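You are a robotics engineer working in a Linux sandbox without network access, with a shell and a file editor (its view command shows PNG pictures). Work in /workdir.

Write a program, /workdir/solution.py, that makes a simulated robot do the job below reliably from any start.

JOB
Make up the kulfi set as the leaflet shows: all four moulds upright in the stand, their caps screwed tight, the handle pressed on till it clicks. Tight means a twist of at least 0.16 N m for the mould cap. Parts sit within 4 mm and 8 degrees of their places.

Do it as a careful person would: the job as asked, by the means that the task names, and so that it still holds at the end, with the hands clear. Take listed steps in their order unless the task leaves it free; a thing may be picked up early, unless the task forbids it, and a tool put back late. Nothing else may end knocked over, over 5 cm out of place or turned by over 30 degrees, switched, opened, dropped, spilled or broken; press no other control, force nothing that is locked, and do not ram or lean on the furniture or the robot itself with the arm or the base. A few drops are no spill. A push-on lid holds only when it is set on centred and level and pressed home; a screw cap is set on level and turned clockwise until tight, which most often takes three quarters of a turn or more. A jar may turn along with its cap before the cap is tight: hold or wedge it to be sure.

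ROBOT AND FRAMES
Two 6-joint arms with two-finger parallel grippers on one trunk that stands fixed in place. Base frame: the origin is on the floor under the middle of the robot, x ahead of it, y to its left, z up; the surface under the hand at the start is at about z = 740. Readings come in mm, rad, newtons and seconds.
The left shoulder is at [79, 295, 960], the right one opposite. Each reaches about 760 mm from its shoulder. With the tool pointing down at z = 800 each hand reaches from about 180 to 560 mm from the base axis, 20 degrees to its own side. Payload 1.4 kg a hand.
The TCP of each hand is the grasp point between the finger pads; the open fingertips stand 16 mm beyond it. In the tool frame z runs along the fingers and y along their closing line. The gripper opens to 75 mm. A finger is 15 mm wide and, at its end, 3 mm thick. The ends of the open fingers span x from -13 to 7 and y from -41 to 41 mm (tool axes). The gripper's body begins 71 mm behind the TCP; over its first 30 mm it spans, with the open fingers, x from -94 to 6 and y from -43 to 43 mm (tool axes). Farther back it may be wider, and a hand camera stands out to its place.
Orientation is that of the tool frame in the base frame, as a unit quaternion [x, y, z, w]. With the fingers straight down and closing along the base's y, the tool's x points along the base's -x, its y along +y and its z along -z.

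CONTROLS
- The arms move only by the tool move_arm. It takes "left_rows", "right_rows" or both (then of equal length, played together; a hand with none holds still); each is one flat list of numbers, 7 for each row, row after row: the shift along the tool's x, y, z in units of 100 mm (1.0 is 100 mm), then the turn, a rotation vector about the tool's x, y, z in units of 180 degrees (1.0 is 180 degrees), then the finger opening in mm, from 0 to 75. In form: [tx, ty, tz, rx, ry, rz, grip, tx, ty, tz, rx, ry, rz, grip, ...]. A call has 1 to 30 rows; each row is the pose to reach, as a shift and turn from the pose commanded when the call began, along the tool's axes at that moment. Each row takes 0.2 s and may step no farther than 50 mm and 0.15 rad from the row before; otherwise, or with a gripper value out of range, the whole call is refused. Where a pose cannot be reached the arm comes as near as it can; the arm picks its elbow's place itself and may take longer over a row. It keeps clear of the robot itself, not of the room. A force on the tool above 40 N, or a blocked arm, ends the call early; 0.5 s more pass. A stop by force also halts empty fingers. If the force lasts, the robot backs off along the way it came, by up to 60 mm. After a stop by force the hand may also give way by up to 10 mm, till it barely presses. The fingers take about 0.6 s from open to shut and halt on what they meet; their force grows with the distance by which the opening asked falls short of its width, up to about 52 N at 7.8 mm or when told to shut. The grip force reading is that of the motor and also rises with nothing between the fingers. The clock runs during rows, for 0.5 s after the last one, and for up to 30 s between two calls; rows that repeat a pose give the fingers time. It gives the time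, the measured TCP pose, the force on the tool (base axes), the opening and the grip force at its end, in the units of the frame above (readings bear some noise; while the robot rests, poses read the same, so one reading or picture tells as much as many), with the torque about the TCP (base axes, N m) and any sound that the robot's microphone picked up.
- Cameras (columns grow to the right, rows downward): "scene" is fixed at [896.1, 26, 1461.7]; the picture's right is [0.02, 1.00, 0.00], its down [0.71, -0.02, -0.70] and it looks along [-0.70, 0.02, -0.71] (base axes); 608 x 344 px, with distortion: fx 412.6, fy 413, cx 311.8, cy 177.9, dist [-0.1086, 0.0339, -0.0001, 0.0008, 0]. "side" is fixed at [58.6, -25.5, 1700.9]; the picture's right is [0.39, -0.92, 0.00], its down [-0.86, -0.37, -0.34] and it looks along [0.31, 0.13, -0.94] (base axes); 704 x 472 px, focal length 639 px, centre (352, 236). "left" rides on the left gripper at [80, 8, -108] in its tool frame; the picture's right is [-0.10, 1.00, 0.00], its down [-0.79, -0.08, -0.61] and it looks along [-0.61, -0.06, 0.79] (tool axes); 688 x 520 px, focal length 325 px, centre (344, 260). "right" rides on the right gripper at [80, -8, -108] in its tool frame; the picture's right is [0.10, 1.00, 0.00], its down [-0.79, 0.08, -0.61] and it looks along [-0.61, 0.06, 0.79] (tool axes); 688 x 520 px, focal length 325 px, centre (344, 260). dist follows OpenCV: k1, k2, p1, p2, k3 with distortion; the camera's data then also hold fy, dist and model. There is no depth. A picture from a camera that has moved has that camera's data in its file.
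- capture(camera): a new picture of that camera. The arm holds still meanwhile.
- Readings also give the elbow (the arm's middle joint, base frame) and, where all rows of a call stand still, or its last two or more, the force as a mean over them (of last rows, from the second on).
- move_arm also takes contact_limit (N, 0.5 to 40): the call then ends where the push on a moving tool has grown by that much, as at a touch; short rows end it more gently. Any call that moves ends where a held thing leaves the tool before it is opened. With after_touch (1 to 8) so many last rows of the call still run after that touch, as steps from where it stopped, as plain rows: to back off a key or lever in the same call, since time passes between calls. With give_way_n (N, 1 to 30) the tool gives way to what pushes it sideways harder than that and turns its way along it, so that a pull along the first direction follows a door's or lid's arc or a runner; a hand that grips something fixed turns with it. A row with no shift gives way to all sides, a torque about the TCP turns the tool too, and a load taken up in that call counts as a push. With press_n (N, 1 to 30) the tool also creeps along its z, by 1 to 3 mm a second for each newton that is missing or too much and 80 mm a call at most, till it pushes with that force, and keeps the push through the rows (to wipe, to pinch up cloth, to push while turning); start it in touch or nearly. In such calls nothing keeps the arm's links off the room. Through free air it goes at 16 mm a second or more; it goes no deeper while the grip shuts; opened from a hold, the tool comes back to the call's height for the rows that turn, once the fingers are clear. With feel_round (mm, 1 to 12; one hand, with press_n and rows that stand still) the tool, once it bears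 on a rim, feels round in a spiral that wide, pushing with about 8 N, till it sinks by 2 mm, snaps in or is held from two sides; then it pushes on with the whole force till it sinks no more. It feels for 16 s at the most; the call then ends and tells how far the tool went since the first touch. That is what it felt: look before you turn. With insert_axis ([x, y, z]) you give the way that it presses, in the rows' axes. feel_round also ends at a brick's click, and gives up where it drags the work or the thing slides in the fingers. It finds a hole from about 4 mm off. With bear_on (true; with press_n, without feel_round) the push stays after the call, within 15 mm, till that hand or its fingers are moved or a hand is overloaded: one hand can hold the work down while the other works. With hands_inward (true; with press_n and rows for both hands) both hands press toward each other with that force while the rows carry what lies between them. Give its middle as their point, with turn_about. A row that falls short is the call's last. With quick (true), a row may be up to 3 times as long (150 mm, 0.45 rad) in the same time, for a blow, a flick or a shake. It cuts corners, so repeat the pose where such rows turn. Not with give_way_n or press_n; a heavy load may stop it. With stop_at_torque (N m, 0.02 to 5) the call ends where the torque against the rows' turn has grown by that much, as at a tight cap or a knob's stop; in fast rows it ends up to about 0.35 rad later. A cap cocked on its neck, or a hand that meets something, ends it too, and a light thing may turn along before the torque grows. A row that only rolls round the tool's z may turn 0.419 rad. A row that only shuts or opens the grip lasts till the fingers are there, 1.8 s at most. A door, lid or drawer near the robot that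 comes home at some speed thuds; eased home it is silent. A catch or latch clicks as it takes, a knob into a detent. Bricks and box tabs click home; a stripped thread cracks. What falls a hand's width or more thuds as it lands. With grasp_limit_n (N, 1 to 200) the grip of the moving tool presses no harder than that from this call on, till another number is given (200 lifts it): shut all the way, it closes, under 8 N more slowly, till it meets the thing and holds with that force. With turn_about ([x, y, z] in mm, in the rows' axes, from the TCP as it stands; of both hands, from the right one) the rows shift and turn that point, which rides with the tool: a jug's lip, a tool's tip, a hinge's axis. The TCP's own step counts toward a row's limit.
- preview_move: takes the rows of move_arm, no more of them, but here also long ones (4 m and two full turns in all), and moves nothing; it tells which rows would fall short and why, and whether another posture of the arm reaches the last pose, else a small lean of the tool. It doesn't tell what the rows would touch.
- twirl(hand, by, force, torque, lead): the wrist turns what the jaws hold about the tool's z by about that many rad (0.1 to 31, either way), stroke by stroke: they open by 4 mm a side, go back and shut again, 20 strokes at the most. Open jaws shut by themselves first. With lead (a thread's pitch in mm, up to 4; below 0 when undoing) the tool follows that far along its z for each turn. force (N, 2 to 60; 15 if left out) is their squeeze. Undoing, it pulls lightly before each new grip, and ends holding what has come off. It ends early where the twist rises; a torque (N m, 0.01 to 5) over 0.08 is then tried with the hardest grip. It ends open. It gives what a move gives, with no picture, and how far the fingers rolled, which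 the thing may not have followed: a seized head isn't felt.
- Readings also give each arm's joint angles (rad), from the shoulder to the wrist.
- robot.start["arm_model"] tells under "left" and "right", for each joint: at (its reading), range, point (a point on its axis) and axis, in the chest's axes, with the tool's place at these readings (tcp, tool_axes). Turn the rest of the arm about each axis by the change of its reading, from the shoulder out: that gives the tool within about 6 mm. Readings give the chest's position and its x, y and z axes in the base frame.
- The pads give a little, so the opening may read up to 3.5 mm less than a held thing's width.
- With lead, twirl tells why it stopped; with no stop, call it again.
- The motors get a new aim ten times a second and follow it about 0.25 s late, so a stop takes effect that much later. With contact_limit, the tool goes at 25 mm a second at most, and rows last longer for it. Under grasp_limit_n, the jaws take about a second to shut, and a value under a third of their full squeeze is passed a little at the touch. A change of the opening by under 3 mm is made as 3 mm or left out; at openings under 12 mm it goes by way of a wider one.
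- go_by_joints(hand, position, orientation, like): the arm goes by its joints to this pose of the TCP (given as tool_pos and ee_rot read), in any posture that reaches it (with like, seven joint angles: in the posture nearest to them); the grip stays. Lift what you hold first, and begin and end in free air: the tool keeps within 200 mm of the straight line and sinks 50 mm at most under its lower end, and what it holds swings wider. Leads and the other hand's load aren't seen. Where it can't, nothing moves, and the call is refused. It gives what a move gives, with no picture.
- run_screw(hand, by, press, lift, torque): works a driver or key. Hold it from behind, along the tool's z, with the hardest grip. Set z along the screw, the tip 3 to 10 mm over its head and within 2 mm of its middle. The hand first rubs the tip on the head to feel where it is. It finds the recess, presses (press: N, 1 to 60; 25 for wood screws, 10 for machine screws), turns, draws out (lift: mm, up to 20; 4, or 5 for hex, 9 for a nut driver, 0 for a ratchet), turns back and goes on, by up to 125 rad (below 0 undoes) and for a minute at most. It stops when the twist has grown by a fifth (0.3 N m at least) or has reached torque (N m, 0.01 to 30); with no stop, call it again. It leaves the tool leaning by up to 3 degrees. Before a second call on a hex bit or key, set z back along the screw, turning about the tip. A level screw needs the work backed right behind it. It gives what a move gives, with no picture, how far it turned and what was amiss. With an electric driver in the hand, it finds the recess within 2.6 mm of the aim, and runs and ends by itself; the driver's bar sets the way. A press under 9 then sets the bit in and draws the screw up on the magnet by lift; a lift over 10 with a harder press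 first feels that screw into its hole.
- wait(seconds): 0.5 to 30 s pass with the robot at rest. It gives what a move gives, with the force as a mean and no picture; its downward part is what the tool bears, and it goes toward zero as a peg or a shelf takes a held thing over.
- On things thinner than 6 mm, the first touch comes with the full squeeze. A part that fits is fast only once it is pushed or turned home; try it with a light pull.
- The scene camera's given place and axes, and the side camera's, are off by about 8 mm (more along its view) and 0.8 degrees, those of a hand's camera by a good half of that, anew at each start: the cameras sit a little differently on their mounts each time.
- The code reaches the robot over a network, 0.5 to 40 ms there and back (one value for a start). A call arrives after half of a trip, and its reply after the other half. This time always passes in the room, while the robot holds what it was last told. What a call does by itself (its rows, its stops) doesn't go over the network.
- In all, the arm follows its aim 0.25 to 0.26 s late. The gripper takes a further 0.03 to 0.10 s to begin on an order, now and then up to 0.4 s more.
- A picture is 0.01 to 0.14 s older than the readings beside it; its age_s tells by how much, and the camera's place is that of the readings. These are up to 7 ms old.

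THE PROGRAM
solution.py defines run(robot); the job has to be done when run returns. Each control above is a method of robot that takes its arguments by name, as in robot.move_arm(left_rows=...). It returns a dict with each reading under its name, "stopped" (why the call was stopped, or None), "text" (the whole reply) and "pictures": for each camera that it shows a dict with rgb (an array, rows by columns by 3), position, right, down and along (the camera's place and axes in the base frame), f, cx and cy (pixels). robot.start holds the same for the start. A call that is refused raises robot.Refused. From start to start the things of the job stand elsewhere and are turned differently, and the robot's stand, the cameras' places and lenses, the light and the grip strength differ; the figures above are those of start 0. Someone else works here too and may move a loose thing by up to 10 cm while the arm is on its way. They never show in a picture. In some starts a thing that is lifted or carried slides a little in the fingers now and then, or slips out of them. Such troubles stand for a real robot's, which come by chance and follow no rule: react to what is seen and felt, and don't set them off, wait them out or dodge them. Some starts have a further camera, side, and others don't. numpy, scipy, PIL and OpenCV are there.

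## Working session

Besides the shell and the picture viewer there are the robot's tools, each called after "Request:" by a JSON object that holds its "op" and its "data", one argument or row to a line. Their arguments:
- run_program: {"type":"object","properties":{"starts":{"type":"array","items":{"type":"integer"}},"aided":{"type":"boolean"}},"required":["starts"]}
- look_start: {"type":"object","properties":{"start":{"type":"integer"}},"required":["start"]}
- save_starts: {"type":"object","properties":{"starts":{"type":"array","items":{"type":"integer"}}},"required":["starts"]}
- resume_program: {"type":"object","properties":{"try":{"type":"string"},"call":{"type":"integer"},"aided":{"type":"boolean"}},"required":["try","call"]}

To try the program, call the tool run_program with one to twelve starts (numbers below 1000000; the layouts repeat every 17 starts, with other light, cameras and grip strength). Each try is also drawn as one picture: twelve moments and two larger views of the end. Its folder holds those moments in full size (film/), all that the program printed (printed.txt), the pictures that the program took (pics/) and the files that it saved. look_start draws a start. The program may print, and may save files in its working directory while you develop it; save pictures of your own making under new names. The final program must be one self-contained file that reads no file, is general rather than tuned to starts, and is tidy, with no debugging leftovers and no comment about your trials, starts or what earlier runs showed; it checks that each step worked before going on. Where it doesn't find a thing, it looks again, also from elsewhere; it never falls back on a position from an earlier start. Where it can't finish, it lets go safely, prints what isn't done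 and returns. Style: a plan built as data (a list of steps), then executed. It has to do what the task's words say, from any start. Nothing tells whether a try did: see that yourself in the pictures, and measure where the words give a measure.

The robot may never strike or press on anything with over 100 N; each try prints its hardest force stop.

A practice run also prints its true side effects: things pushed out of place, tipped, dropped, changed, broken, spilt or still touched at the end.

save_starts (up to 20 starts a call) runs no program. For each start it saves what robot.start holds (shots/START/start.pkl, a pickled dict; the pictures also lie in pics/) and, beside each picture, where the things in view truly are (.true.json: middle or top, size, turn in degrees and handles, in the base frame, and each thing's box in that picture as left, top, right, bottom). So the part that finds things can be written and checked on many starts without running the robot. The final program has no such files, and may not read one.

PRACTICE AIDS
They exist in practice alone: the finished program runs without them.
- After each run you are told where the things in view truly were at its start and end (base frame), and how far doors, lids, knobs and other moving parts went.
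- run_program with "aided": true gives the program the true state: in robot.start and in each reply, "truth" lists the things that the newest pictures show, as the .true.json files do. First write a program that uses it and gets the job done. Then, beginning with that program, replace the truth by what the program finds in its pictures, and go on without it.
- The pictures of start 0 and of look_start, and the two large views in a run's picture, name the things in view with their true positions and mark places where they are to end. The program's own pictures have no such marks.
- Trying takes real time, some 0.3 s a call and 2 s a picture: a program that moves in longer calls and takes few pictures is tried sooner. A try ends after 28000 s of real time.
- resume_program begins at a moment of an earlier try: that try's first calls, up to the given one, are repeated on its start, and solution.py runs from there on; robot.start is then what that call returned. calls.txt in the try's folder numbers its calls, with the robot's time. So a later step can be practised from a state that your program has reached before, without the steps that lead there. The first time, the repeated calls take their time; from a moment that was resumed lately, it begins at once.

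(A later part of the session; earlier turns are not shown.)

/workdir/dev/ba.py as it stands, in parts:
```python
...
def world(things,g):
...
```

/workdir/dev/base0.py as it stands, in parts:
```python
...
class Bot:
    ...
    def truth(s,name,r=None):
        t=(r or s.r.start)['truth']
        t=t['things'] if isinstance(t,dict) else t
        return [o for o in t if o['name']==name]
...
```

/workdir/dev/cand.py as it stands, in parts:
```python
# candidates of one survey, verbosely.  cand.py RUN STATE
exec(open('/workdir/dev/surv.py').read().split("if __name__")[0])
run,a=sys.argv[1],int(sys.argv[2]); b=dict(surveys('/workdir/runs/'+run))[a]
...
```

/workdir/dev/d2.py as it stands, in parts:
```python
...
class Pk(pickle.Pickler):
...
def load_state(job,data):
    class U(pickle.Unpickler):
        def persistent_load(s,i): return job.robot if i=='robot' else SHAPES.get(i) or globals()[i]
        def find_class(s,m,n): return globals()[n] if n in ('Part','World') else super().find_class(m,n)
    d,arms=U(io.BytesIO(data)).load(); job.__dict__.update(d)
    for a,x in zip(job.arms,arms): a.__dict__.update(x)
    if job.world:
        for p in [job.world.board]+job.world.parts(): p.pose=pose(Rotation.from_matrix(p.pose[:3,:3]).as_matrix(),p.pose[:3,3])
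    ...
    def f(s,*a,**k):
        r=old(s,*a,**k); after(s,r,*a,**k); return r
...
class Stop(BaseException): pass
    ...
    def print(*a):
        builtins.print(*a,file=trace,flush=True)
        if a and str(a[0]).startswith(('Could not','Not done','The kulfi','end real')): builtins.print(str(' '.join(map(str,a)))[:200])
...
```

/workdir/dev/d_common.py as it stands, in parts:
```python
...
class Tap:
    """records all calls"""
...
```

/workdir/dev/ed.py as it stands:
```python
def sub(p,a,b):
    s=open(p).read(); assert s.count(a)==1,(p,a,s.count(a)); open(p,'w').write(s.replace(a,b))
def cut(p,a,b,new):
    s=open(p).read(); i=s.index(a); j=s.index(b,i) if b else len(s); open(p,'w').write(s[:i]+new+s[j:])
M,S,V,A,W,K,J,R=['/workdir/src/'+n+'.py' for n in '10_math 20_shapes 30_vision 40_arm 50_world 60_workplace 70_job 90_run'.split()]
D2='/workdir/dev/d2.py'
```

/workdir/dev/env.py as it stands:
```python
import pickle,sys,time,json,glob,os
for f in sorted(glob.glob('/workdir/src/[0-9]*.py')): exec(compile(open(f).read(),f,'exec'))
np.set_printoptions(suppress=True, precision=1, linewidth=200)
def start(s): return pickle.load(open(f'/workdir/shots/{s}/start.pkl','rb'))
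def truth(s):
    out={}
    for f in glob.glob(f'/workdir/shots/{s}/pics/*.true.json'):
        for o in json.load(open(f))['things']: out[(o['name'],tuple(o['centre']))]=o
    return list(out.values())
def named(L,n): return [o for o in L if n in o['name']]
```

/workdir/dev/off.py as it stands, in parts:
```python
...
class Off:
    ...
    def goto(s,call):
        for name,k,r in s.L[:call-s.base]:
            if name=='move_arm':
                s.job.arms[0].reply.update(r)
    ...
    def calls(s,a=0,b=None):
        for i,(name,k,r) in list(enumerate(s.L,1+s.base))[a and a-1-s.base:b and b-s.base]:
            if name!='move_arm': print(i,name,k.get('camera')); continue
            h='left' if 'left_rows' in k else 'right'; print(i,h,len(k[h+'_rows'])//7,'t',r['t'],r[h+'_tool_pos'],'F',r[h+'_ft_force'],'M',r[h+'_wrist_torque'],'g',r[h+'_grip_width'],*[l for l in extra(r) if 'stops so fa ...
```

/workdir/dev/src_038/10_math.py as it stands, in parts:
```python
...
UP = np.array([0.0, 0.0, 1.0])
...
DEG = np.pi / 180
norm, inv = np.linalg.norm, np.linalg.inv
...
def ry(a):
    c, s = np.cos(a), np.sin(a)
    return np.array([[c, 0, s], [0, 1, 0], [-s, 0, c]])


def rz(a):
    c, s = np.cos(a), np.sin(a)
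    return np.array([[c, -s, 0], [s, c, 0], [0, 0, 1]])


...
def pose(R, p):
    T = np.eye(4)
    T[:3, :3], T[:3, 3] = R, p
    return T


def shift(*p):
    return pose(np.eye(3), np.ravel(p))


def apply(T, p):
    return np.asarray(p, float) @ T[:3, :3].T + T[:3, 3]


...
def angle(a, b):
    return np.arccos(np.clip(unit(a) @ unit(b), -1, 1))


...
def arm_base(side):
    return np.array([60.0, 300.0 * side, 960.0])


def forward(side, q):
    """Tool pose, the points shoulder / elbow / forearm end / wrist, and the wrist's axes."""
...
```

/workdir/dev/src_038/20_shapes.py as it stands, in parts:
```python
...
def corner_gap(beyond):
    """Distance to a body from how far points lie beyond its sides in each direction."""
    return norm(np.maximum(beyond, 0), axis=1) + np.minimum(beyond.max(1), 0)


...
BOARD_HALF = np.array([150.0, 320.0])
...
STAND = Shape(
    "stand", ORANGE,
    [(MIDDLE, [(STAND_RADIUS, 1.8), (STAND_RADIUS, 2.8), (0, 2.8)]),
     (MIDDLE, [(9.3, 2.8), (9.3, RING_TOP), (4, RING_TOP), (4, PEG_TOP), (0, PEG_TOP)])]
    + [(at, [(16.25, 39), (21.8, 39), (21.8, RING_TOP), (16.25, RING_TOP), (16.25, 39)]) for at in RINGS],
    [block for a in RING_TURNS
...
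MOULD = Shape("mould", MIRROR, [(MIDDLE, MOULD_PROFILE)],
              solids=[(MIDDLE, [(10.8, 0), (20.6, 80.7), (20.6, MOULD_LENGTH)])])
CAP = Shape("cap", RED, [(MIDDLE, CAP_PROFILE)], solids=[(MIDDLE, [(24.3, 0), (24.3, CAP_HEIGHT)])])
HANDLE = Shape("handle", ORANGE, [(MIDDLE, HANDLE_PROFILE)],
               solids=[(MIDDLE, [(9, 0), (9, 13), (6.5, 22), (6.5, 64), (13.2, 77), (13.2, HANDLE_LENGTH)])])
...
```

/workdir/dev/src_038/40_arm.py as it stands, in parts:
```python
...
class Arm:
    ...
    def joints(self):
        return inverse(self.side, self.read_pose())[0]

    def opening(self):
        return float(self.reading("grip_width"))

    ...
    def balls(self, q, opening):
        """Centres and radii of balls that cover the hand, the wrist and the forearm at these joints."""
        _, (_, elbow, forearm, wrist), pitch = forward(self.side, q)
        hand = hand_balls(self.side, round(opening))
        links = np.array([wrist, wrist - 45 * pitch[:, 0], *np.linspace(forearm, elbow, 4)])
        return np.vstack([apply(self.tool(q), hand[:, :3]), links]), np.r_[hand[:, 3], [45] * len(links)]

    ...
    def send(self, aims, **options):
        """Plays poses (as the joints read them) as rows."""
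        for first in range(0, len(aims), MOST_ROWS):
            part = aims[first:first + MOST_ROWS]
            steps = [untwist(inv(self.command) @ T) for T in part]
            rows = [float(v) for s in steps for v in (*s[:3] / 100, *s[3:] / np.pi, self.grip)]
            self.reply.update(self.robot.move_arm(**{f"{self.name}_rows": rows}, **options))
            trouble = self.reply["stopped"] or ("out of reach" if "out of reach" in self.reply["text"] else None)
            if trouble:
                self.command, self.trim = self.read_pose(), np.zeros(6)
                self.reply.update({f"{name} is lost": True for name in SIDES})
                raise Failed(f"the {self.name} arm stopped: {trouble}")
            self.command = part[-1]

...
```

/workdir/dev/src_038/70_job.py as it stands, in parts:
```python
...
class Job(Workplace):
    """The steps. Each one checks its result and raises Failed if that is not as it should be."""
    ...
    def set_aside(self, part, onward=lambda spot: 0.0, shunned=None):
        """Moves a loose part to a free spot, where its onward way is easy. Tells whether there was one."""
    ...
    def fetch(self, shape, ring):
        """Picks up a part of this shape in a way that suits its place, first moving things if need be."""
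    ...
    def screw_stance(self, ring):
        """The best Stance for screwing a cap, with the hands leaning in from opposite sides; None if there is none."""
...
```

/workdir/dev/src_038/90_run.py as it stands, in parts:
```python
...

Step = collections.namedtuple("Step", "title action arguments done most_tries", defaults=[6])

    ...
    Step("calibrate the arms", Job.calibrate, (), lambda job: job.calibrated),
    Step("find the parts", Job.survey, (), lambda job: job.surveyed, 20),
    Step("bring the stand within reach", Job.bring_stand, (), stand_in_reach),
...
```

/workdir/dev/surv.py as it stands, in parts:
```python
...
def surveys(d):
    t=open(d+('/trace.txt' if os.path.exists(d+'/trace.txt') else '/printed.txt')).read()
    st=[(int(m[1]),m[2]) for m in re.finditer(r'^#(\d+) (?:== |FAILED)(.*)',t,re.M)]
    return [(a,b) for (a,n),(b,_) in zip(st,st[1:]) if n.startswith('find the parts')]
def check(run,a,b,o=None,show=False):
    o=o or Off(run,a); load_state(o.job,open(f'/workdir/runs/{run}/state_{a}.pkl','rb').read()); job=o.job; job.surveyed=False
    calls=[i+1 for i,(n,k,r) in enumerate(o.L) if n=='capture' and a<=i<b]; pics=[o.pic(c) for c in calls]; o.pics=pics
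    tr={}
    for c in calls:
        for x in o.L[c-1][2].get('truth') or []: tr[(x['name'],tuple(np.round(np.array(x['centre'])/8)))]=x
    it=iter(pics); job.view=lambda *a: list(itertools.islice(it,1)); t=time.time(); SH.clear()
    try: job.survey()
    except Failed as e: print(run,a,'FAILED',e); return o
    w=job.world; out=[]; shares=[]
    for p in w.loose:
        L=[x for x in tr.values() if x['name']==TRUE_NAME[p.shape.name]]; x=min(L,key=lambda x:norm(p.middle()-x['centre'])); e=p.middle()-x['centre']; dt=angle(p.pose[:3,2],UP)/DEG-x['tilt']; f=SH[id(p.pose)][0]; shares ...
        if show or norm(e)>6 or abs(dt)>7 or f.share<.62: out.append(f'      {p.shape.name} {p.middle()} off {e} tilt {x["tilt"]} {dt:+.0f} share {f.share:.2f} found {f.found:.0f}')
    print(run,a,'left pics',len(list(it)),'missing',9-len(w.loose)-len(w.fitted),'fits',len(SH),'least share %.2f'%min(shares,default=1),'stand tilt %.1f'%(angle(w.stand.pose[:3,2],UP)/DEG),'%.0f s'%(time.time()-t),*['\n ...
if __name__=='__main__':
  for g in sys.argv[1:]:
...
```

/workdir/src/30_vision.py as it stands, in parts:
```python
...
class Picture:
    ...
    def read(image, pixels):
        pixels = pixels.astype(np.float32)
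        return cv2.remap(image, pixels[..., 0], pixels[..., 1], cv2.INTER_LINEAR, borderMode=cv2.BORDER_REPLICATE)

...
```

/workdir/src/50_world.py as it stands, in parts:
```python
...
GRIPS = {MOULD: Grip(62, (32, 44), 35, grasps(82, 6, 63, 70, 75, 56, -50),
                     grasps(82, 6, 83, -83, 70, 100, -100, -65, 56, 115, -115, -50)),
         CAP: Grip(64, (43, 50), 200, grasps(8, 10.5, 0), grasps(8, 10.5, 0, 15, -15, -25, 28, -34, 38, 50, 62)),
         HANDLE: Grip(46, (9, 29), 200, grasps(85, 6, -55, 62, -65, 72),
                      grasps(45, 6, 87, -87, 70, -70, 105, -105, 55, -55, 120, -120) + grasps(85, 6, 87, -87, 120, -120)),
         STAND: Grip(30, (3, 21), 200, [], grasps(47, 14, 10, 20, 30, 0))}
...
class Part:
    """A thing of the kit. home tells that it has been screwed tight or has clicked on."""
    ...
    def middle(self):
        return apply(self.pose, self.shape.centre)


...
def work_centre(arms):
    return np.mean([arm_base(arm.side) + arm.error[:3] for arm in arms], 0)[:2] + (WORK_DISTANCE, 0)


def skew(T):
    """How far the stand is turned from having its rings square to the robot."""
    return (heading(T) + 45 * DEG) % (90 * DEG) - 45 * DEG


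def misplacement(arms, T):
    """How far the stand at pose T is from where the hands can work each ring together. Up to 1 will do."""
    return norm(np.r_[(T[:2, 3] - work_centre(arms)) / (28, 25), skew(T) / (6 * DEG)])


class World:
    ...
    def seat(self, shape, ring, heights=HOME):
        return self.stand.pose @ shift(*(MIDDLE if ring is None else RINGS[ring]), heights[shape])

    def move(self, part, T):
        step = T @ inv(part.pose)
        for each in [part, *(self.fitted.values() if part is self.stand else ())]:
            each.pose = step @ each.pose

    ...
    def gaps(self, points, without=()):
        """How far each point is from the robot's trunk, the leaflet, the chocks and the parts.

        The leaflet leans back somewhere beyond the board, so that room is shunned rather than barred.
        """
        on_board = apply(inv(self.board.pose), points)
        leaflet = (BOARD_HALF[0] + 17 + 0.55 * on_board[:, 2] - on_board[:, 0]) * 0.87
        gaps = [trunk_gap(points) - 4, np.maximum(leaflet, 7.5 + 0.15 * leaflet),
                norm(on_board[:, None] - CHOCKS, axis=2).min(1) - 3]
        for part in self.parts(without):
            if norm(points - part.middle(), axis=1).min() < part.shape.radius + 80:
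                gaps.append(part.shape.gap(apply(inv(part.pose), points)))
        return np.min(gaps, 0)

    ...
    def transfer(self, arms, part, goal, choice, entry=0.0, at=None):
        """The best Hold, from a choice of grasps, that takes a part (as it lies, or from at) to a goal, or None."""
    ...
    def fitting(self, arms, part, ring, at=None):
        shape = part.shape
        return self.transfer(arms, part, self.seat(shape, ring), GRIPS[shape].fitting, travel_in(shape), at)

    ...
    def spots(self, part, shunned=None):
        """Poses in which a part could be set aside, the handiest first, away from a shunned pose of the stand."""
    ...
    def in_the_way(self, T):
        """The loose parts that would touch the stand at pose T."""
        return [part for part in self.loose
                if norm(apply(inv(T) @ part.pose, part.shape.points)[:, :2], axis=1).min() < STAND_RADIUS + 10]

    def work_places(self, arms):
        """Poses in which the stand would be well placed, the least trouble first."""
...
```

View /tmp/m1.png

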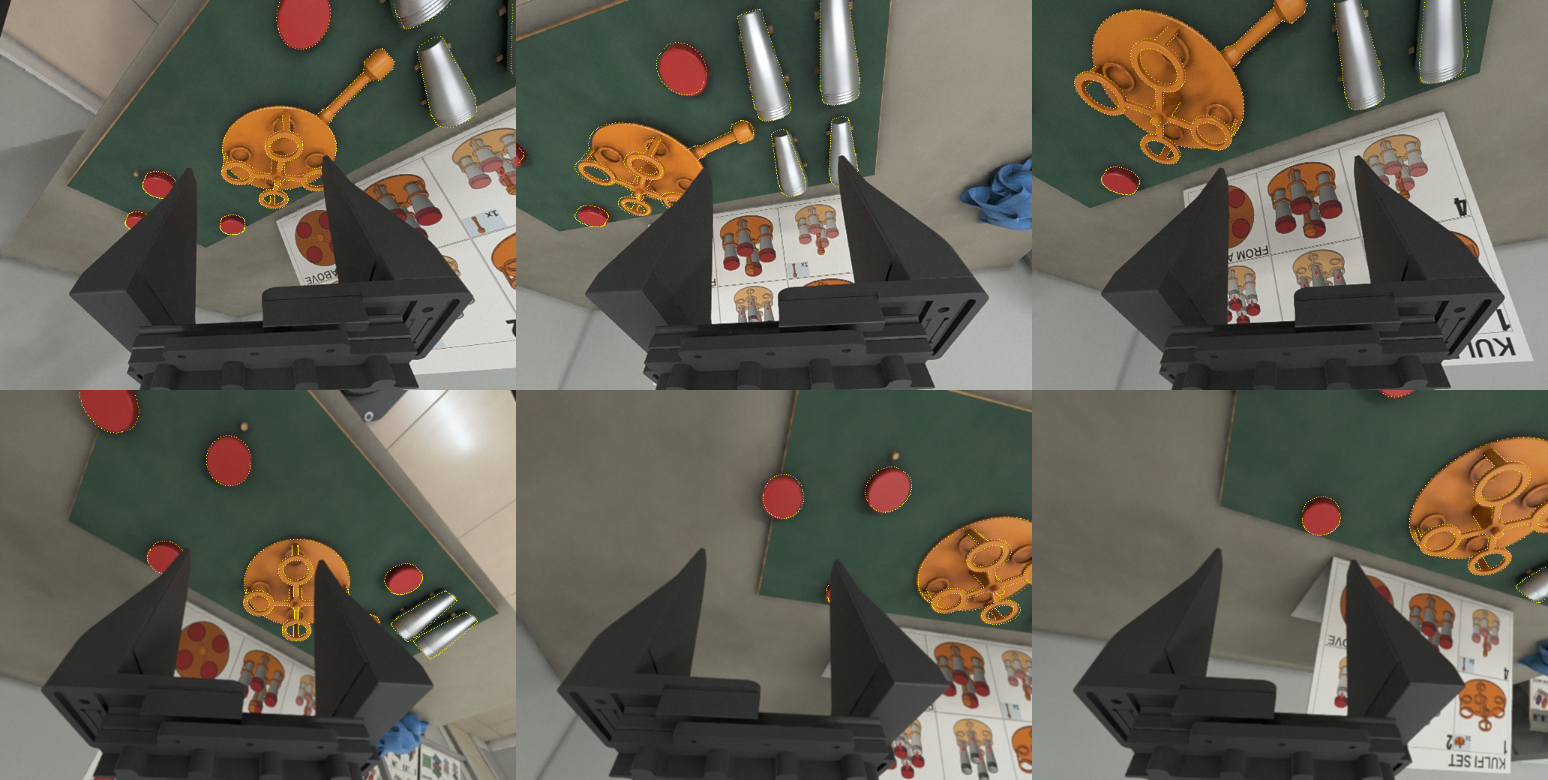

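```bash
cd /workdir && cat > /tmp/e.py <<'EOF'
exec(open('/workdir/dev/ed.py').read())
sub(W,'''    """How far the stand at pose T is from where the hands can work each ring together. Up to 1 will do."""
    return norm(np.r_[(T[:2, 3] - work_centre(arms)) / (28, 25), skew(T) / (6 * DEG)])''','''    """How far the stand at pose T is from standing flat where the hands can work each ring together. Up to 1 will do."""
    return norm(np.r_[(T[:2, 3] - work_centre(arms)) / (28, 25), skew(T) / (6 * DEG), angle(T[:3, 2], UP) / (2.5 * DEG)])''')
sub(R,'defaults=[6]','defaults=[10]')
sub(R,'job.surveyed, 20)','job.surveyed, 30)')
EOF
python3 /tmp/e.py; cat > /tmp/t1.py <<'EOF'
exec(open('/workdir/dev/surv.py').read().split("if __name__")[0])
run,a='038_start62',235; b=dict(surveys('/workdir/runs/'+run))[a]
o=check(run,a,b); w=o.job.world
m=[p for p in w.loose if p.shape is MOULD][0]; ring=[r for r in range(4) if (MOULD,r) not in w.fitted][0]
h=w.fitting(o.job.arms,m,ring); print(ring,h and (h.cost,h.arm.name,h.pick))
print(collections.Counter(repr(r.get('heard','ABSENT')) for n,k,r in o.L if n=='move_arm'))
L=pickle.load(open('/workdir/runs/038_start61/log.pkl','rb'))
print(collections.Counter(repr(r.get('heard','ABSENT')) for n,k,r in L if n=='move_arm'))
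print(collections.Counter(repr(r.get('stopped')) for n,k,r in L if n=='move_arm'))
EOF
python3 /tmp/t1.py; grep -h ">>" runs/03[5-8]*/trace.txt | cut -c1-150 | sed 's/>> [0-9]*//' | sort | uniq -c | sort -rn | head -20
```

```text
038_start62 235 left pics 0 missing 0 fits 8 least share 0.87 stand tilt 0.2 9 s
1 (np.float64(0.2180178954197864), 'left', array([[ -0.2,   0.9,   0.4, 430.2],
       [  0.4,   0.5,  -0.8, 101.5],
       [ -0.9,  -0. ,  -0.5, 837.2],
       [  0. ,   0. ,   0. ,   1. ]]))
Counter({"'ABSENT'": 228})
Counter({"'ABSENT'": 648, "'snap'": 1})
Counter({'None': 648, "'stopped in row 4 (left hand): the held thing left the tool; the commanded pose is now the measured one'": 1})
     17      heard: snap
      4      stopped in row 4 (left hand): the held thing left the tool; the commanded pose is now the measured one
      2      stopped in row 6 (left hand): the held thing left the tool; the commanded pose is now the measured one
      1      the left forearm leant on something, up to 8 N
      1      the left forearm leant on something, up to 6 N
      1      stopped in row 9 (left hand): the held thing left the tool; the commanded pose is now the measured one
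```

```bash
cd /workdir && grep -n "leant" runs/03[3-8]*/trace.txt runs/03[3-8]*/printed.txt | cut -c1-200
```

```text
runs/037_start47/trace.txt:52:    >> 109 the left forearm leant on something, up to 8 N
runs/037_start47/trace.txt:53:    >> 110 the left forearm leant on something, up to 6 N
```

```bash
cd /workdir && sed -n 30,64p runs/037_start47/trace.txt | cut -c1-220; cat > /tmp/t1.py <<'EOF'
exec(open('/workdir/dev/off.py').read())
o=Off('037_start47',46)
o.calls(104,114)
for c in (107,108,109,110):
    o.goto(c); a=o.job.arms[0]; print(c,forward(a.side,a.joints())[1].round().tolist(), np.degrees(a.joints()))
print(named(truth(47%17),'leaf'))
EOF
python3 /tmp/t1.py
```

```text
     #69 held mould [310.9 268.5 813.3] tilt 83.2 dir -1 | true [312.0, 269.0, 812.0] tilt 84 off [-1.1 -0.5  1.3] in tool [29.7  0.2 21.3] [-51.   -0.4 -26.2]
     #71 held mould [453.  -32.  857.8] tilt 0.5 dir -29 | true [451.0, -30.0, 857.0] tilt 1 off [ 2.  -2.   0.8] in tool [29.9  0.2 21.8] [-51.1  -0.4 -26. ]
     #73 seen stand [414.9   3.7 779.3] tilt 0.1 dir 26 | true [415.0, 5.0, 779.0] tilt 0 off [-0.1 -1.3  0.3]
     #75 settle 0.2 [448.2 -31.5 887.7] trim [-0.4 -2.5 -1.  -2.4  0.5  0.1]
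     #76 settle 1.5 [448.2 -31.5 855.7] trim [-0.4 -2.5 -1.  -2.4  0.5  0.1]
     #77 sunk 38.6 2 F [-1.4  1.1  3.2] tilt 0.2
       presence mould 1.0
#81 == stand mould 2 upright  (real 194, busy 162, t None)
     #84 seen mould [297.1 195.3 768.9] tilt 83.1 dir -1 | true [298.0, 195.0, 768.0] tilt 83 off [-0.9  0.3  0.9]
     #85 settle 0.6 [340.2 194.9 799.3] trim [0. 0. 0. 0. 0. 0.]
     #86 settle 0.6 [332.7 195.  778.7] trim [0. 0. 0. 0. 0. 0.]
     #87 shut mould left 40.6 34.5 [333.2 194.9 778.7] z [-31.    0.3 -84.5]
     #89 held mould [312.  193.8 813. ] tilt 83.9 dir -0 | true [313.0, 193.0, 812.0] tilt 84 off [-1.   0.8  1. ] in tool [30.4  0.  21.1] [-51.3  -0.  -25.5]
     #91 held mould [452.1  42.  857.5] tilt 0.5 dir 136 | true [450.0, 44.0, 857.0] tilt 0 off [ 2.1 -2.   0.5] in tool [30.8 -0.1 21.1] [-51.    0.  -26.1]
     #93 seen stand [414.1   4.6 779.2] tilt 0.1 dir 36 | true [414.0, 6.0, 779.0] tilt 0 off [ 0.1 -1.4  0.2]
     #95 settle 1.3 [448.6  45.2 888. ] trim [-2.  -1.4 -4.2  5.7 -2.7  0.6]
     #98 settle 1.3 [448.6  45.2 856. ] trim [-0.5 -6.3 -1.9  0.7 -3.5 -1.1]
     #99 sunk 38.9 2 F [-1.4  1.3  4. ] tilt 0.5
       presence mould 1.0
#104 == stand mould 3 upright  (real 254, busy 218, t None)
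     #107 seen mould [433.5 270.3 769.1] tilt 83.0 dir -0 | true [433.0, 270.0, 769.0] tilt 83 off [0.5 0.3 0.1]
     #108 settle 0.9 [470.9 270.1 800.9] trim [0. 0. 0. 0. 0. 0.]
    >> 109 the left forearm leant on something, up to 8 N
    >> 110 the left forearm leant on something, up to 6 N
     #110 settle 1.2 [467.8 270.1 779.2] trim [-1.1  6.8  2.6  1.6  0.  -0.6]
     #111 shut mould left 40.6 34.7 [466.6 271.  778.5] z [-13.1  -0.1 -89. ]
     #113 held mould [437.  270.5 813.7] tilt 85.1 dir 0 | true [437.0, 270.0, 812.0] tilt 84 off [0.  0.5 1.7] in tool [32.6 -0.5 13.7] [-55.5   0.7 -14. ]
     #115 held mould [374.8 -33.4 857.9] tilt 1.3 dir 95 | true [375.0, -30.0, 857.0] tilt 0 off [-0.2 -3.4  0.9] in tool [32.7 -0.5 14.2] [-55.2   0.8 -15.2]
     #117 seen stand [412.8   4.7 779.7] tilt 0.1 dir 78 | true [413.0, 7.0, 779.0] tilt 0 off [-0.2 -2.3  0.7]
     #120 settle 1.1 [373.9 -29.  886.9] trim [-0.7 -5.3 -2.6  0.9 -2.6  0.7]
     #121 settle 0.7 [373.9 -29.  854.9] trim [-0.7 -5.3 -2.6  0.9 -2.6  0.7]
     #122 sunk 38.9 2 F [-2.   1.3  4. ] tilt 0.3
       presence mould 1.0
#127 == stand mould 4 upright  (real 315, busy 276, t None)
     #130 seen mould [435.1 195.1 768.8] tilt 83.0 dir -0 | true [433.0, 195.0, 769.0] tilt 83 off [ 2.1  0.1 -0.2]
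104 capture right
105 right 17 t 249.8 [245.8, -471.1, 997.4] F [-2.5, 2.1, -0.6] M [-0.05, -0.01, -0.04] g 75.0
106 left 25 t 256.0 [478.1, 268.8, 827.4] F [-3.2, -0.3, 0.3] M [-0.01, 0.03, 0.03] g 61.5
107 capture left
108 left 14 t 259.4 [470.9, 271.3, 799.1] F [-1.6, 0.7, -0.5] M [-0.03, 0.0, 0.0] g 61.5
109 left 14 t 262.8 [471.7, 270.3, 782.4] F [0.0, 0.6, 1.2] M [-0.01, 0.02, 0.0] g 61.5 the left forearm leant on something, up to 8 N
110 left 13 t 265.9 [467.4, 272.0, 777.9] F [-2.5, 0.3, 0.3] M [0.0, -0.06, 0.0] g 61.5 the left forearm leant on something, up to 6 N
111 left 3 t 267.8 [467.0, 272.1, 777.4] F [0.6, -1.0, 0.3] M [0.05, 0.0, -0.01] g 40.6
112 left 4 t 269.2 [471.8, 272.0, 820.8] F [-2.0, 0.2, -1.1] M [0.01, -0.06, 0.02] g 40.6
113 capture left
114 left 27 t 276.9 [369.2, -25.2, 901.2] F [-1.8, 1.8, 1.6] M [0.0, 0.03, 0.03] g 40.6
107 [[80.0, 299.0, 960.0], [299.0, 287.0, 1107.0], [547.0, 274.0, 1062.0], [539.0, 274.0, 988.0]] [ 3.1 56.1 58.  71.8 87.2  0.9]
108 [[80.0, 299.0, 960.0], [301.0, 288.0, 1104.0], [543.0, 277.0, 1033.0], [534.0, 277.0, 959.0]] [ 2.8 57.  63.2 66.5 87.2  0.9]
109 [[80.0, 299.0, 960.0], [302.0, 288.0, 1102.0], [539.0, 276.0, 1017.0], [532.0, 277.0, 944.0]] [ 2.8 57.3 66.2 62.1 87.1  1.1]
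110 [[80.0, 299.0, 960.0], [304.0, 289.0, 1100.0], [539.0, 278.0, 1011.0], [531.0, 278.0, 938.0]] [ 2.6 58.  66.4 62.4 87.1  0.9]
[{'name': 'kulfi set leaflet', 'centre': [643.0, 67.0, 873.0], 'size': [420.0, 193.0, 265.0], 'yaw': -85.0, 'tilt': 0, 'foot_top_z': [740.0, 1005.0], 'box': [265, 289, 566, 520]}]
```

```bash
cd /workdir && cat dev/dry.py; cat > /tmp/t1.py <<'EOF'
exec(open('/workdir/dev/off.py').read())
import glob
print([(s,l['yaw']) for s in range(17) for l in named(truth(s),'leaf')])
def lgap(l,pts,r):
    T=pose(rz((l['yaw']+90)*DEG),(*l['centre'][:2],740))@shift(-96.5,0,0)@pose(ry(np.arctan(.506)),(0,0,0)); p=apply(inv(T),pts)
    return corner_gap(np.c_[abs(p[:,0]),abs(p[:,1])-210,abs(p[:,2]-148.5)-148.5])-r
for d in sorted(glob.glob('/workdir/runs/03[5-8]_*')):
    if not os.path.exists(d+'/log.pkl'): continue
    L=pickle.load(open(d+'/log.pkl','rb')); s=int(d.split('start')[1])
    l=[x for n,k,r in L for x in r.get('truth') or [] if 'leaf' in x['name']]
    if not l: continue
    l=l[0]
    class R: start=start(s%17); Refused=Exception
    job=Job(Tap(R)); st=sorted(glob.glob(d+'/state_*.pkl'),key=lambda f:int(f.split('_')[-1][:-4]))[2]; load_state(job,open(st,'rb').read()); best=[]
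    for i,(n,k,r) in enumerate(L,1):
        if n=='move_arm':
            a=job.arms['right_rows' in k]; a.reply.update(r); pts,rad=a.balls(a.joints(),a.opening()); g=lgap(l,pts,rad); best.append((round(g.min()),i,int(g.argmin())-len(g)))
    b=job.world.board.pose[:2,3]
    print(os.path.basename(d),s%17,b.round(),(l['centre'][:2]-b).round(),l['yaw'],sorted(best)[:8:3],flush=True)
EOF
python3 /tmp/t1.py
```

```text
# offline planning with true positions
exec(open('/workdir/dev/env.py').read())
def world_of(k,off=(0,0)):
    T=truth(k); o=np.r_[off,0]
    w=World(shift(np.r_[named(T,'board')[0]['centre'][:2],752]+o),shift(np.r_[named(T,'kulfi stand')[0]['centre'][:2],752]+o))
    for t in T:
        c=np.array(t['centre'])+o
        if t['name']=='kulfi mould': w.loose.append(Part(MOULD,lying(MOULD,c[:2],0)))
        if t['name']=='mould cap':
            P=lying(CAP,c[:2],0,c[2]-8); p=np.r_[c[:2],752]; out=unit([w.beyond_board(p+s)-w.beyond_board(p) for s in np.eye(3)])
            w.loose.append(Part(CAP,nudge(P,np.r_[0,0,0,t['tilt']*DEG*np.cross(UP,out)],CAP.centre)))
    return w,named(T,'handle')[0]
class Dry(Job):
    def take(s,part,plan):
        h=plan(); assert h; print(' ',part.shape.name,part.middle()[:2].round().astype(int),h.arm.name[0],round(angle(-h.pick[:3,2],part.pose[:3,2])/DEG),'%.1f'%h.cost,end='')
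        if part in s.world.loose: s.world.loose.remove(part)
        s.part=part; return h.arm
    def lift(s,a): pass
    def put_down(s,arm,spots): spot=spots[0]; s.world.loose.append(Part(s.part.shape,spot)); print(' ->',apply(spot,s.part.shape.centre)[:2].round().astype(int),end='')
if __name__=='__main__':
  for k in map(int,sys.argv[1:]):
    class R: start=start(k)
    j=Dry(R); w,h=world_of(k); j.world=w; t=time.time()
    p=Picture(R.start['pictures']['scene'],False); b=w.board.pose
    ev=p.from_above(p.colours[ORANGE],763)*(norm(MAP-h['centre'][:2],axis=2)<75); sc,xy,turn=search(ev,HANDLE,RESTING[HANDLE][0],np.arange(0,360,10)*DEG,1)[0]
    w.loose.append(Part(HANDLE,lying(HANDLE,h['centre'][:2],turn,h['centre'][2]-11.5)))
    print(k,'board',b[:2,3],'mis',misplacement(j.arms,w.stand.pose).round(1),'handle',h['centre'],round(turn/DEG),len(w.loose))
    try:
        if misplacement(j.arms,w.stand.pose)>=1:
            pl=w.work_places(j.arms)[0]; way=w.in_the_way(pl); print('   stand to',pl[:2,3],norm(pl[:2,3]-w.stand.pose[:2,3]).round(),misplacement(j.arms,pl).round(1),[p.shape.name for p in way])
            for p in way: print(j.set_aside(p,shunned=pl))
            hh=w.transfer(j.arms,w.stand,pl,GRIPS[STAND].carrying); print('   carry',hh and (hh.arm.name,round(hh.cost,2))); w.move(w.stand,pl)
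        for ring in sorted(range(4),key=lambda r:-norm(w.seat(MOULD,r)[:3,3]-arm_base(1))): j.fetch(MOULD,ring); w.fitted[MOULD,ring]=Part(MOULD,w.seat(MOULD,ring)); print(end=';')
        for ring in range(4): j.fetch(CAP,ring); w.fitted[CAP,ring]=Part(CAP,w.seat(CAP,ring)); print(end=';')
        for a in j.arms: a.grip=58
        for ring in range(4): st=j.screw_stance(ring); print(' screw',st and (st.holder.name[0],len(st.turns),round(float(st.cost),1)),end=';')
        j.fetch(HANDLE,None); print(end=';')
    except Failed as e: print('  FAILED',e,[(p.shape.name,p.middle()) for p in w.loose])
    print('   time',round(time.time()-t))
[(0, -94.0), (2, -93.0), (3, -92.0), (5, -87.0), (6, -91.0), (7, -79.0), (8, -90.0), (9, -92.0), (10, -94.0), (11, -90.0), (13, -85.0), (15, -96.0), (16, -96.0)]
035_start18 1 [466. 109.] [293. -15.] -98.0 [(84, 281, -243), (97, 280, -243), (99, 163, -39)]
035_start23 6 [415.  54.] [283.  75.] -91.0 [(62, 289, -251), (69, 291, -251), (73, 157, -39)]
035_start31 14 [465.   5.] [290. -32.] -84.0 [(56, 21, -251), (61, 139, -48), (66, 299, -245)]
036_start35 1 [465. 107.] [294. -13.] -98.0 [(84, 275, -243), (91, 276, -243), (100, 123, -39)]
036_start36 2 [363.  57.] [286. -70.] -93.0 [(34, 362, -5), (38, 235, -39), (39, 437, -5)]
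036_start37 3 [364. 106.] [303.  16.] -92.0 [(54, 312, -5), (56, 314, -5), (56, 394, -5)]
036_start38 4 [465. 106.] [297.  29.] -79.0 [(48, 200, -66), (50, 136, -48), (65, 134, -48)]
037_start39 5 [464.  56.] [284.  97.] -87.0 [(64, 121, -66), (64, 158, -57), (80, 119, -66)]
037_start41 7 [415.   6.] [300.  14.] -79.0 [(113, 44, -245), (148, 21, -66), (149, 366, -39)]
037_start42 8 [364. 106.] [298. -35.] -90.0 [(39, 153, -48), (51, 175, -39), (55, 150, -48)]
037_start43 9 [415. 105.] [270.  69.] -92.0 [(105, 333, -5), (106, 81, -39), (106, 197, -5)]
037_start45 11 [415. -49.] [291. -33.] -90.0 [(60, 213, -5), (78, 157, -48), (81, 400, -5)]
037_start46 12 [464.   6.] [298. -76.] -89.0 [(75, 19, -251), (82, 196, -39), (83, 198, -39)]
037_start47 13 [364.   5.] [279.  62.] -85.0 [(0, 110, -5), (7, 108, -5), (19, 133, -57)]
037_start49 15 [414.  56.] [293. -42.] -96.0 [(60, 425, -5), (62, 427, -5), (62, 440, -5)]
037_start50 16 [314. -45.] [300.  20.] -96.0 [(27, 424, -5), (27, 439, -5), (33, 421, -5)]
038_start41 7 [415.   6.] [300.  14.] -79.0 [(51, 177, -66), (52, 137, -39), (54, 174, -66)]
038_start43 9 [415. 105.] [270.  69.] -92.0 [(45, 659, -57), (50, 660, -34), (57, 286, -249)]
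038_start51 0 [365.  54.] [275.   6.] -94.0 [(25, 120, -39), (27, 206, -48), (28, 205, -37)]
038_start52 1 [465. 107.] [294. -13.] -98.0 [(81, 277, -243), (92, 15, -251), (98, 162, -39)]
038_start53 2 [365.  54.] [284. -67.] -93.0 [(35, 565, -5), (36, 567, -5), (39, 640, -5)]
038_start54 3 [365. 105.] [302.  16.] -92.0 [(59, 140, -39), (62, 143, -39), (63, 181, -39)]
038_start55 4 [467. 108.] [295.  27.] -79.0 [(50, 138, -66), (51, 141, -66), (64, 137, -66)]
038_start56 5 [464.  62.] [284.  92.] -87.0 [(64, 123, -66), (65, 162, -57), (67, 189, -57)]
038_start57 6 [416. -10.] [282. 140.] -91.0 [(118, 14, -39), (128, 36, -57), (147, 111, -39)]
038_start59 8 [364. 105.] [298. -35.] -90.0 [(38, 154, -39), (39, 156, -48), (54, 150, -48)]
038_start61 10 [314.  55.] [295.  84.] -94.0 [(40, 425, -39), (47, 344, -39), (49, 195, -39)]
038_start62 11 [415. -46.] [291. -36.] -90.0 [(29, 272, -245), (39, 249, -245), (45, 313, -249)]
```

```bash
cd /workdir && cat > dev/dry.py <<'EOF'
# offline planning from the state after the first survey of logged runs.  dry.py RUN...
exec(open('/workdir/dev/off.py').read())
import re
class Dry(Job):
    def take(s,part,plan):
        h=plan(); assert h; print(' '+part.shape.name[0],h.arm.name[0]+str(round(angle(-h.pick[:3,2],part.pose[:3,2])/DEG)),'%.1f'%h.cost,end='')
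        if part in s.world.loose: s.world.loose.remove(part)
        s.part=part; return h.arm
    def lift(s,a): pass
    def put_down(s,arm,spots): spot=spots[0]; s.world.loose.append(Part(s.part.shape,spot)); print(' ->',end='')
def dry(run,mod=None):
    d='/workdir/runs/'+run; t=open(d+('/trace.txt' if os.path.exists(d+'/trace.txt') else '/printed.txt')).read(); a=re.findall(r'^#(\d+) == ',t,re.M)[2]; k=int(run.split('start')[1])%17
    class R: start=start(k); Refused=Exception
    j=Dry(Tap(R)); load_state(j,open(f'{d}/state_{a}.pkl','rb').read()); w=j.world; t=time.time()
    if mod: mod(j)
    print(k,end=':')
    try:
        if misplacement(j.arms,w.stand.pose)>=1:
            pl=w.work_places(j.arms)[0]; way=w.in_the_way(pl)
            for p in way: print('' if j.set_aside(p,shunned=pl) else ' NOT ASIDE',end='')
            hh=w.transfer(j.arms,w.stand,pl,GRIPS[STAND].carrying); print(' carry',hh and hh.arm.name[0],hh and '%.1f'%hh.cost,end=';'); w.move(w.stand,pl)
        for ring in sorted(range(4),key=lambda r:-norm(w.seat(MOULD,r)[:3,3]-arm_base(1))): j.fetch(MOULD,ring); w.fitted[MOULD,ring]=Part(MOULD,w.seat(MOULD,ring)); print(end=';')
        for ring in range(4): j.fetch(CAP,ring); w.fitted[CAP,ring]=Part(CAP,w.seat(CAP,ring)); print(end=';')
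        for a in j.arms: a.grip=58
        for ring in range(4): st=j.screw_stance(ring); print(' s',st and '%s%d %.1f'%(st.holder.name[0],len(st.turns),st.cost),end=';')
        j.fetch(HANDLE,None); print(end=';')
    except Failed as e: print('  FAILED',e,[(p.shape.name,p.middle()) for p in w.loose],end='')
    print(' t',round(time.time()-t),flush=True)
RUNS='038_start51 038_start52 038_start53 038_start54 038_start55 038_start56 035_start23 038_start41 038_start59 038_start43 038_start61 038_start62 037_start46 037_start47 035_start31 037_start49 037_start50'.split()
if __name__=='__main__':
    for k in sys.argv[1:]: dry(RUNS[int(k)] if k.isdigit() else k)
EOF
cat > /tmp/e.py <<'EOF'
exec(open('/workdir/dev/ed.py').read())
sub(W,"(BOARD_HALF[0] + 17 + 0.55 * on_board[:, 2] - on_board[:, 0]) * 0.87","(BOARD_HALF[0] + 11 + 0.5 * on_board[:, 2] - on_board[:, 0]) * 0.89")
EOF
(python3 dev/dry.py 0 2 4 6 8 10 12 14 16 > /tmp/s1.txt 2>&1 & python3 dev/dry.py 1 3 5 7 9 11 13 15 > /tmp/s2.txt 2>&1; wait; sort -n /tmp/s1.txt /tmp/s2.txt); python3 /tmp/e.py; echo NEW; (python3 dev/dry.py 0 2 4 6 8 10 12 14 16 > /tmp/s1.txt 2>&1 & python3 dev/dry.py 1 3 5 7 9 11 13 15 > /tmp/s2.txt 2>&1; wait; sort -n /tmp/s1.txt /tmp/s2.txt)
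```

```text
                                                                                 ^^^^^^^^^^^^
                              ~~~~~~~~~~~^^^^^^^^^^^^^^
                           ~~~^^^^^^^^^^^^^^^^^^^^^^^^^^^^^^^^^^^^
                 ~~~~~~~~~~~~~~^^^^^^^^^^^^^^^^^^^^^^^^^^^^^^^^^^^^^^^^^^^^^^^^^^^^^^^^^^^^^^^^^^^^^^^^^
           ~~~~~~~~~^^^^^^^^^^^^^^^^^^^^^^^^^^^^^^^^^^^^^^^^^^^
           ~~~~~~~~~~~~~~^^^^^^^^^^^^^^^^^^^^^^^^^^^^^^^^^^^^
    apart = [norm(untwist(inv(T) @ poses[0]) / ([40] * 3 + [0.35] * 3)) for T in self.mishaps]
    cost = self.risk(arm, poses, GRIPS[shape].opening, without) + 3 * level**2 + strain(arm, tool)
    cost, pick = self.best_spin(arm, part.shape, part.pose if at is None else at, grasp, without=[part])
    for k in sys.argv[1:]: dry(RUNS[int(k)] if k.isdigit() else k)
    for p in way: print('' if j.set_aside(p,shunned=pl) else ' NOT ASIDE',end='')
    if not world.transfer(self.arms, part, part.pose, choice):
  File "/workdir/dev/dry.py", line 20, in dry
  File "/workdir/dev/dry.py", line 31, in <module>
  File "/workdir/src/50_world.py", line 153, in risk
  File "/workdir/src/50_world.py", line 182, in best_spin
  File "/workdir/src/50_world.py", line 192, in transfer
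  File "/workdir/src/70_job.py", line 121, in set_aside
0: carry l 0.0; m l63 0.0; m l63 0.0; m l75 0.5; m l75 0.6; c l0 0.4; c l0 0.2; c r0 0.1; c r0 0.4; s l7 1.5; s l7 1.5; s r7 1.2; s r7 1.2; h r62 0.4; t 8
AttributeError: 'World' object has no attribute 'mishaps'
1: carry l 0.0; m l70 0.1; m l70 0.2; m l100 0.2 -> m l70 0.2; m l100 0.2 -> m l70 0.3; c r0 0.4 -> c l0 1.1; c r0 0.9; c r0 0.4; c r28 1.3 -> c r0 0.9; s l7 1.1; s l8 1.8; s r7 1.3; s r9 1.3; h l62 1.2; t 41
2: c r0 0.0 -> carry l 0.0; m l70 0.1; m l70 0.1; m l83 0.0 -> m l70 0.1; m l83 0.0 -> m l63 0.2; c l0 0.6; c r0 0.3; c r0 0.1; c r0 0.4; s l7 1.2; s l7 1.3; s r9 1.4; s r9 1.4; h r72 1.3; t 11
3: c r0 0.1 -> carry l 0.0; m l63 0.0; m l63 0.0; m l83 0.0 -> m l63 0.0; m l83 0.0 -> m l63 0.1; c l0 0.4; c l0 0.2; c r0 0.2; c r0 0.9; s l7 1.4; s l7 1.3; s r7 1.3; s r7 1.2; h r87 1.1 -> h r62 0.4; t 14
4: c l0 0.1 -> carry l 0.1; m l75 0.3; m l75 0.3; m l100 0.2 -> m l75 0.3; m l100 0.2 -> m l70 0.7; c l0 0.4; c r0 0.4; c r0 0.2; c r28 0.8 -> c r0 0.4; s l7 1.2; s l7 1.3; s r7 1.3; s r7 1.1; h l87 1.0 -> h l62 0.4; t 20
5: carry l 0.1; m l75 0.2; m l75 0.3; m l100 0.2 -> m l75 0.3; m l100 0.2 -> m l75 0.3; c l0 0.5; c r0 0.3; c r0 0.8; c r0 1.2; s l7 1.1; s l7 1.2; s r8 1.8; s r8 2.2; h r87 0.3 -> h r72 0.4; t 9
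6:Traceback (most recent call last):
7: h r87 0.9 -> carry l 0.1; m l70 0.1; m l70 0.1; m l100 0.2 -> m l70 0.1; m l100 0.2 -> m l70 0.2; c r0 0.2 -> c l0 0.4; c r0 0.4; c r0 0.1; c r50 1.2 -> c r0 0.4; s l7 1.1; s l7 1.3; s r8 1.9; s r7 1.1; h r87 1.1 -> h r62 0.4; t 24
9: c l0 0.1 -> carry l 0.0; m l70 0.1; m l70 0.1; m l100 0.2 -> m l70 0.1; m l100 0.2 -> m l70 0.2; c l0 0.3; c r0 0.5; c r0 0.4; c r0 1.6; s l7 1.2; s l7 1.3; s r7 1.3; s r8 1.6; h r120 1.4 -> h l62 0.4; t 16
11: carry r 0.1; m l70 0.1; m l70 0.1; m l100 0.3 -> m l70 0.1; m l100 0.3 -> m l70 0.3; c l0 0.5; c r0 0.5; c r0 0.2; c r0 0.6; s l7 1.1; s l7 1.2; s r7 1.3; s r7 1.1; h r62 0.9; t 10
13: m l63 0.0; m l63 0.0; m l75 1.5; m l83 0.0 -> m l63 0.1; c l0 0.5; c r0 0.6; c r0 0.2; c r0 0.7; s l7 1.2; s l7 1.3; s r7 1.3; s r7 1.4; h r62 0.5; t 6
15: h l87 0.6 -> carry l 0.0; m l70 0.1; m l70 0.1; m l100 0.2 -> m l70 0.1; m l100 0.2 -> m l70 0.2; c l0 0.7; c r0 0.3; c r0 0.1; c r0 0.5; s l7 1.1; s l8 1.8; s r7 1.3; s r7 1.1; h l70 1.0 -> h l62 0.4; t 13
NEW
                                                                                 ^^^^^^^^^^^^
                              ~~~~~~~~~~~^^^^^^^^^^^^^^
                           ~~~^^^^^^^^^^^^^^^^^^^^^^^^^^^^^^^^^^^^
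                 ~~~~~~~~~~~~~~^^^^^^^^^^^^^^^^^^^^^^^^^^^^^^^^^^^^^^^^^^^^^^^^^^^^^^^^^^^^^^^^^^^^^^^^^
           ~~~~~~~~~^^^^^^^^^^^^^^^^^^^^^^^^^^^^^^^^^^^^^^^^^^^
           ~~~~~~~~~~~~~~^^^^^^^^^^^^^^^^^^^^^^^^^^^^^^^^^^^^
    apart = [norm(untwist(inv(T) @ poses[0]) / ([40] * 3 + [0.35] * 3)) for T in self.mishaps]
    cost = self.risk(arm, poses, GRIPS[shape].opening, without) + 3 * level**2 + strain(arm, tool)
    cost, pick = self.best_spin(arm, part.shape, part.pose if at is None else at, grasp, without=[part])
    for k in sys.argv[1:]: dry(RUNS[int(k)] if k.isdigit() else k)
    for p in way: print('' if j.set_aside(p,shunned=pl) else ' NOT ASIDE',end='')
    if not world.transfer(self.arms, part, part.pose, choice):
  File "/workdir/dev/dry.py", line 20, in dry
  File "/workdir/dev/dry.py", line 31, in <module>
  File "/workdir/src/50_world.py", line 153, in risk
  File "/workdir/src/50_world.py", line 182, in best_spin
  File "/workdir/src/50_world.py", line 192, in transfer
  File "/workdir/src/70_job.py", line 121, in set_aside
0: carry l 0.0; m l63 0.0; m l63 0.0; m l83 0.0 -> m l63 0.0; m l83 0.0 -> m l63 0.1; c l0 0.4; c l0 0.2; c r0 0.1; c r0 0.4; s l7 1.5; s l7 1.5; s r7 1.2; s r7 1.2; h r62 0.4; t 8
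AttributeError: 'World' object has no attribute 'mishaps'
1: carry l 0.0; m l70 0.1; m l70 0.2; m l100 0.2 -> m l70 0.2; m l100 0.2 -> m l70 0.3; c r0 0.4 -> c l0 1.1; c r0 0.9; c r0 0.4; c r28 1.3 -> c r0 0.9; s l7 1.1; s l8 1.8; s r7 1.3; s r9 1.3; h l62 1.2; t 39
2: c r0 0.0 -> carry l 0.0; m l70 0.1; m l70 0.1; m l100 0.2 -> m l70 0.1; m l100 0.2 -> m l63 0.2; c l0 0.6; c r0 0.3; c r0 0.1; c r0 0.4; s l7 1.2; s l7 1.3; s r9 1.4; s r9 1.5; h r72 1.3; t 11
3: c r0 0.1 -> carry l 0.0; m l63 0.0; m l63 0.0; m l83 0.0 -> m l63 0.0; m l83 0.0 -> m l63 0.1; c l0 0.4; c l0 0.2; c r0 0.2; c r0 1.1; s l7 1.4; s l7 1.3; s r7 1.3; s r7 1.2; h r87 1.3 -> h r62 0.4; t 15
4: c l0 0.1 -> carry l 0.1; m l75 0.3; m l75 0.3; m l100 0.2 -> m l75 0.3; m l100 0.2 -> m l70 0.7; c l0 0.4; c r0 0.4; c r0 0.2; c r28 0.8 -> c r0 0.4; s l7 1.2; s l7 1.3; s r7 1.3; s r7 1.1; h l87 1.0 -> h l62 0.4; t 19
5: carry l 0.1; m l75 0.2; m l75 0.3; m l100 0.2 -> m l75 0.3; m l100 0.2 -> m l75 0.3; c l0 0.5; c r0 0.3; c r0 0.8; c r0 1.2; s l7 1.1; s l7 1.2; s r8 1.8; s r8 2.2; h r87 0.3 -> h r72 0.4; t 9
6:Traceback (most recent call last):
7: h r87 0.9 -> carry l 0.1; m l70 0.1; m l70 0.1; m l100 0.2 -> m l70 0.1; m l100 0.2 -> m l70 0.2; c r0 0.2 -> c l0 0.4; c r0 0.4; c r0 0.1; c r50 1.3 -> c r0 0.4; s l7 1.1; s l7 1.3; s r8 1.9; s r7 1.1; h r87 1.1 -> h r62 0.4; t 25
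9: c l0 0.1 -> carry l 0.0; m l70 0.1; m l70 0.1; m l100 0.2 -> m l70 0.1; m l100 0.2 -> m l70 0.2; c l0 0.3; c r0 0.5; c r0 0.4; c r0 1.6; s l7 1.2; s l7 1.3; s r7 1.3; s r8 1.6; h r120 2.0 -> h l62 0.4; t 17
11: carry r 0.1; m l70 0.1; m l70 0.1; m l100 0.3 -> m l70 0.1; m l100 0.3 -> m l70 0.3; c l0 0.5; c r0 0.5; c r0 0.2; c r0 0.6; s l7 1.1; s l7 1.2; s r7 1.3; s r7 1.1; h r62 0.9; t 10
13: m l63 0.0; m l63 0.0; m l83 0.0 -> m l63 0.0; m l83 0.0 -> m l63 0.1; c l0 0.5; c r0 0.6; c r0 0.2; c r0 0.7; s l7 1.2; s l7 1.3; s r7 1.3; s r8 1.7; h r62 0.5; t 6
15: h l87 0.6 -> carry l 0.0; m l70 0.1; m l70 0.1; m l100 0.2 -> m l70 0.1; m l100 0.2 -> m l70 0.2; c l0 0.7; c r0 0.3; c r0 0.1; c r0 0.5; s l7 1.1; s l8 1.8; s r7 1.3; s r7 1.1; h l70 1.0 -> h l62 0.4; t 14
```

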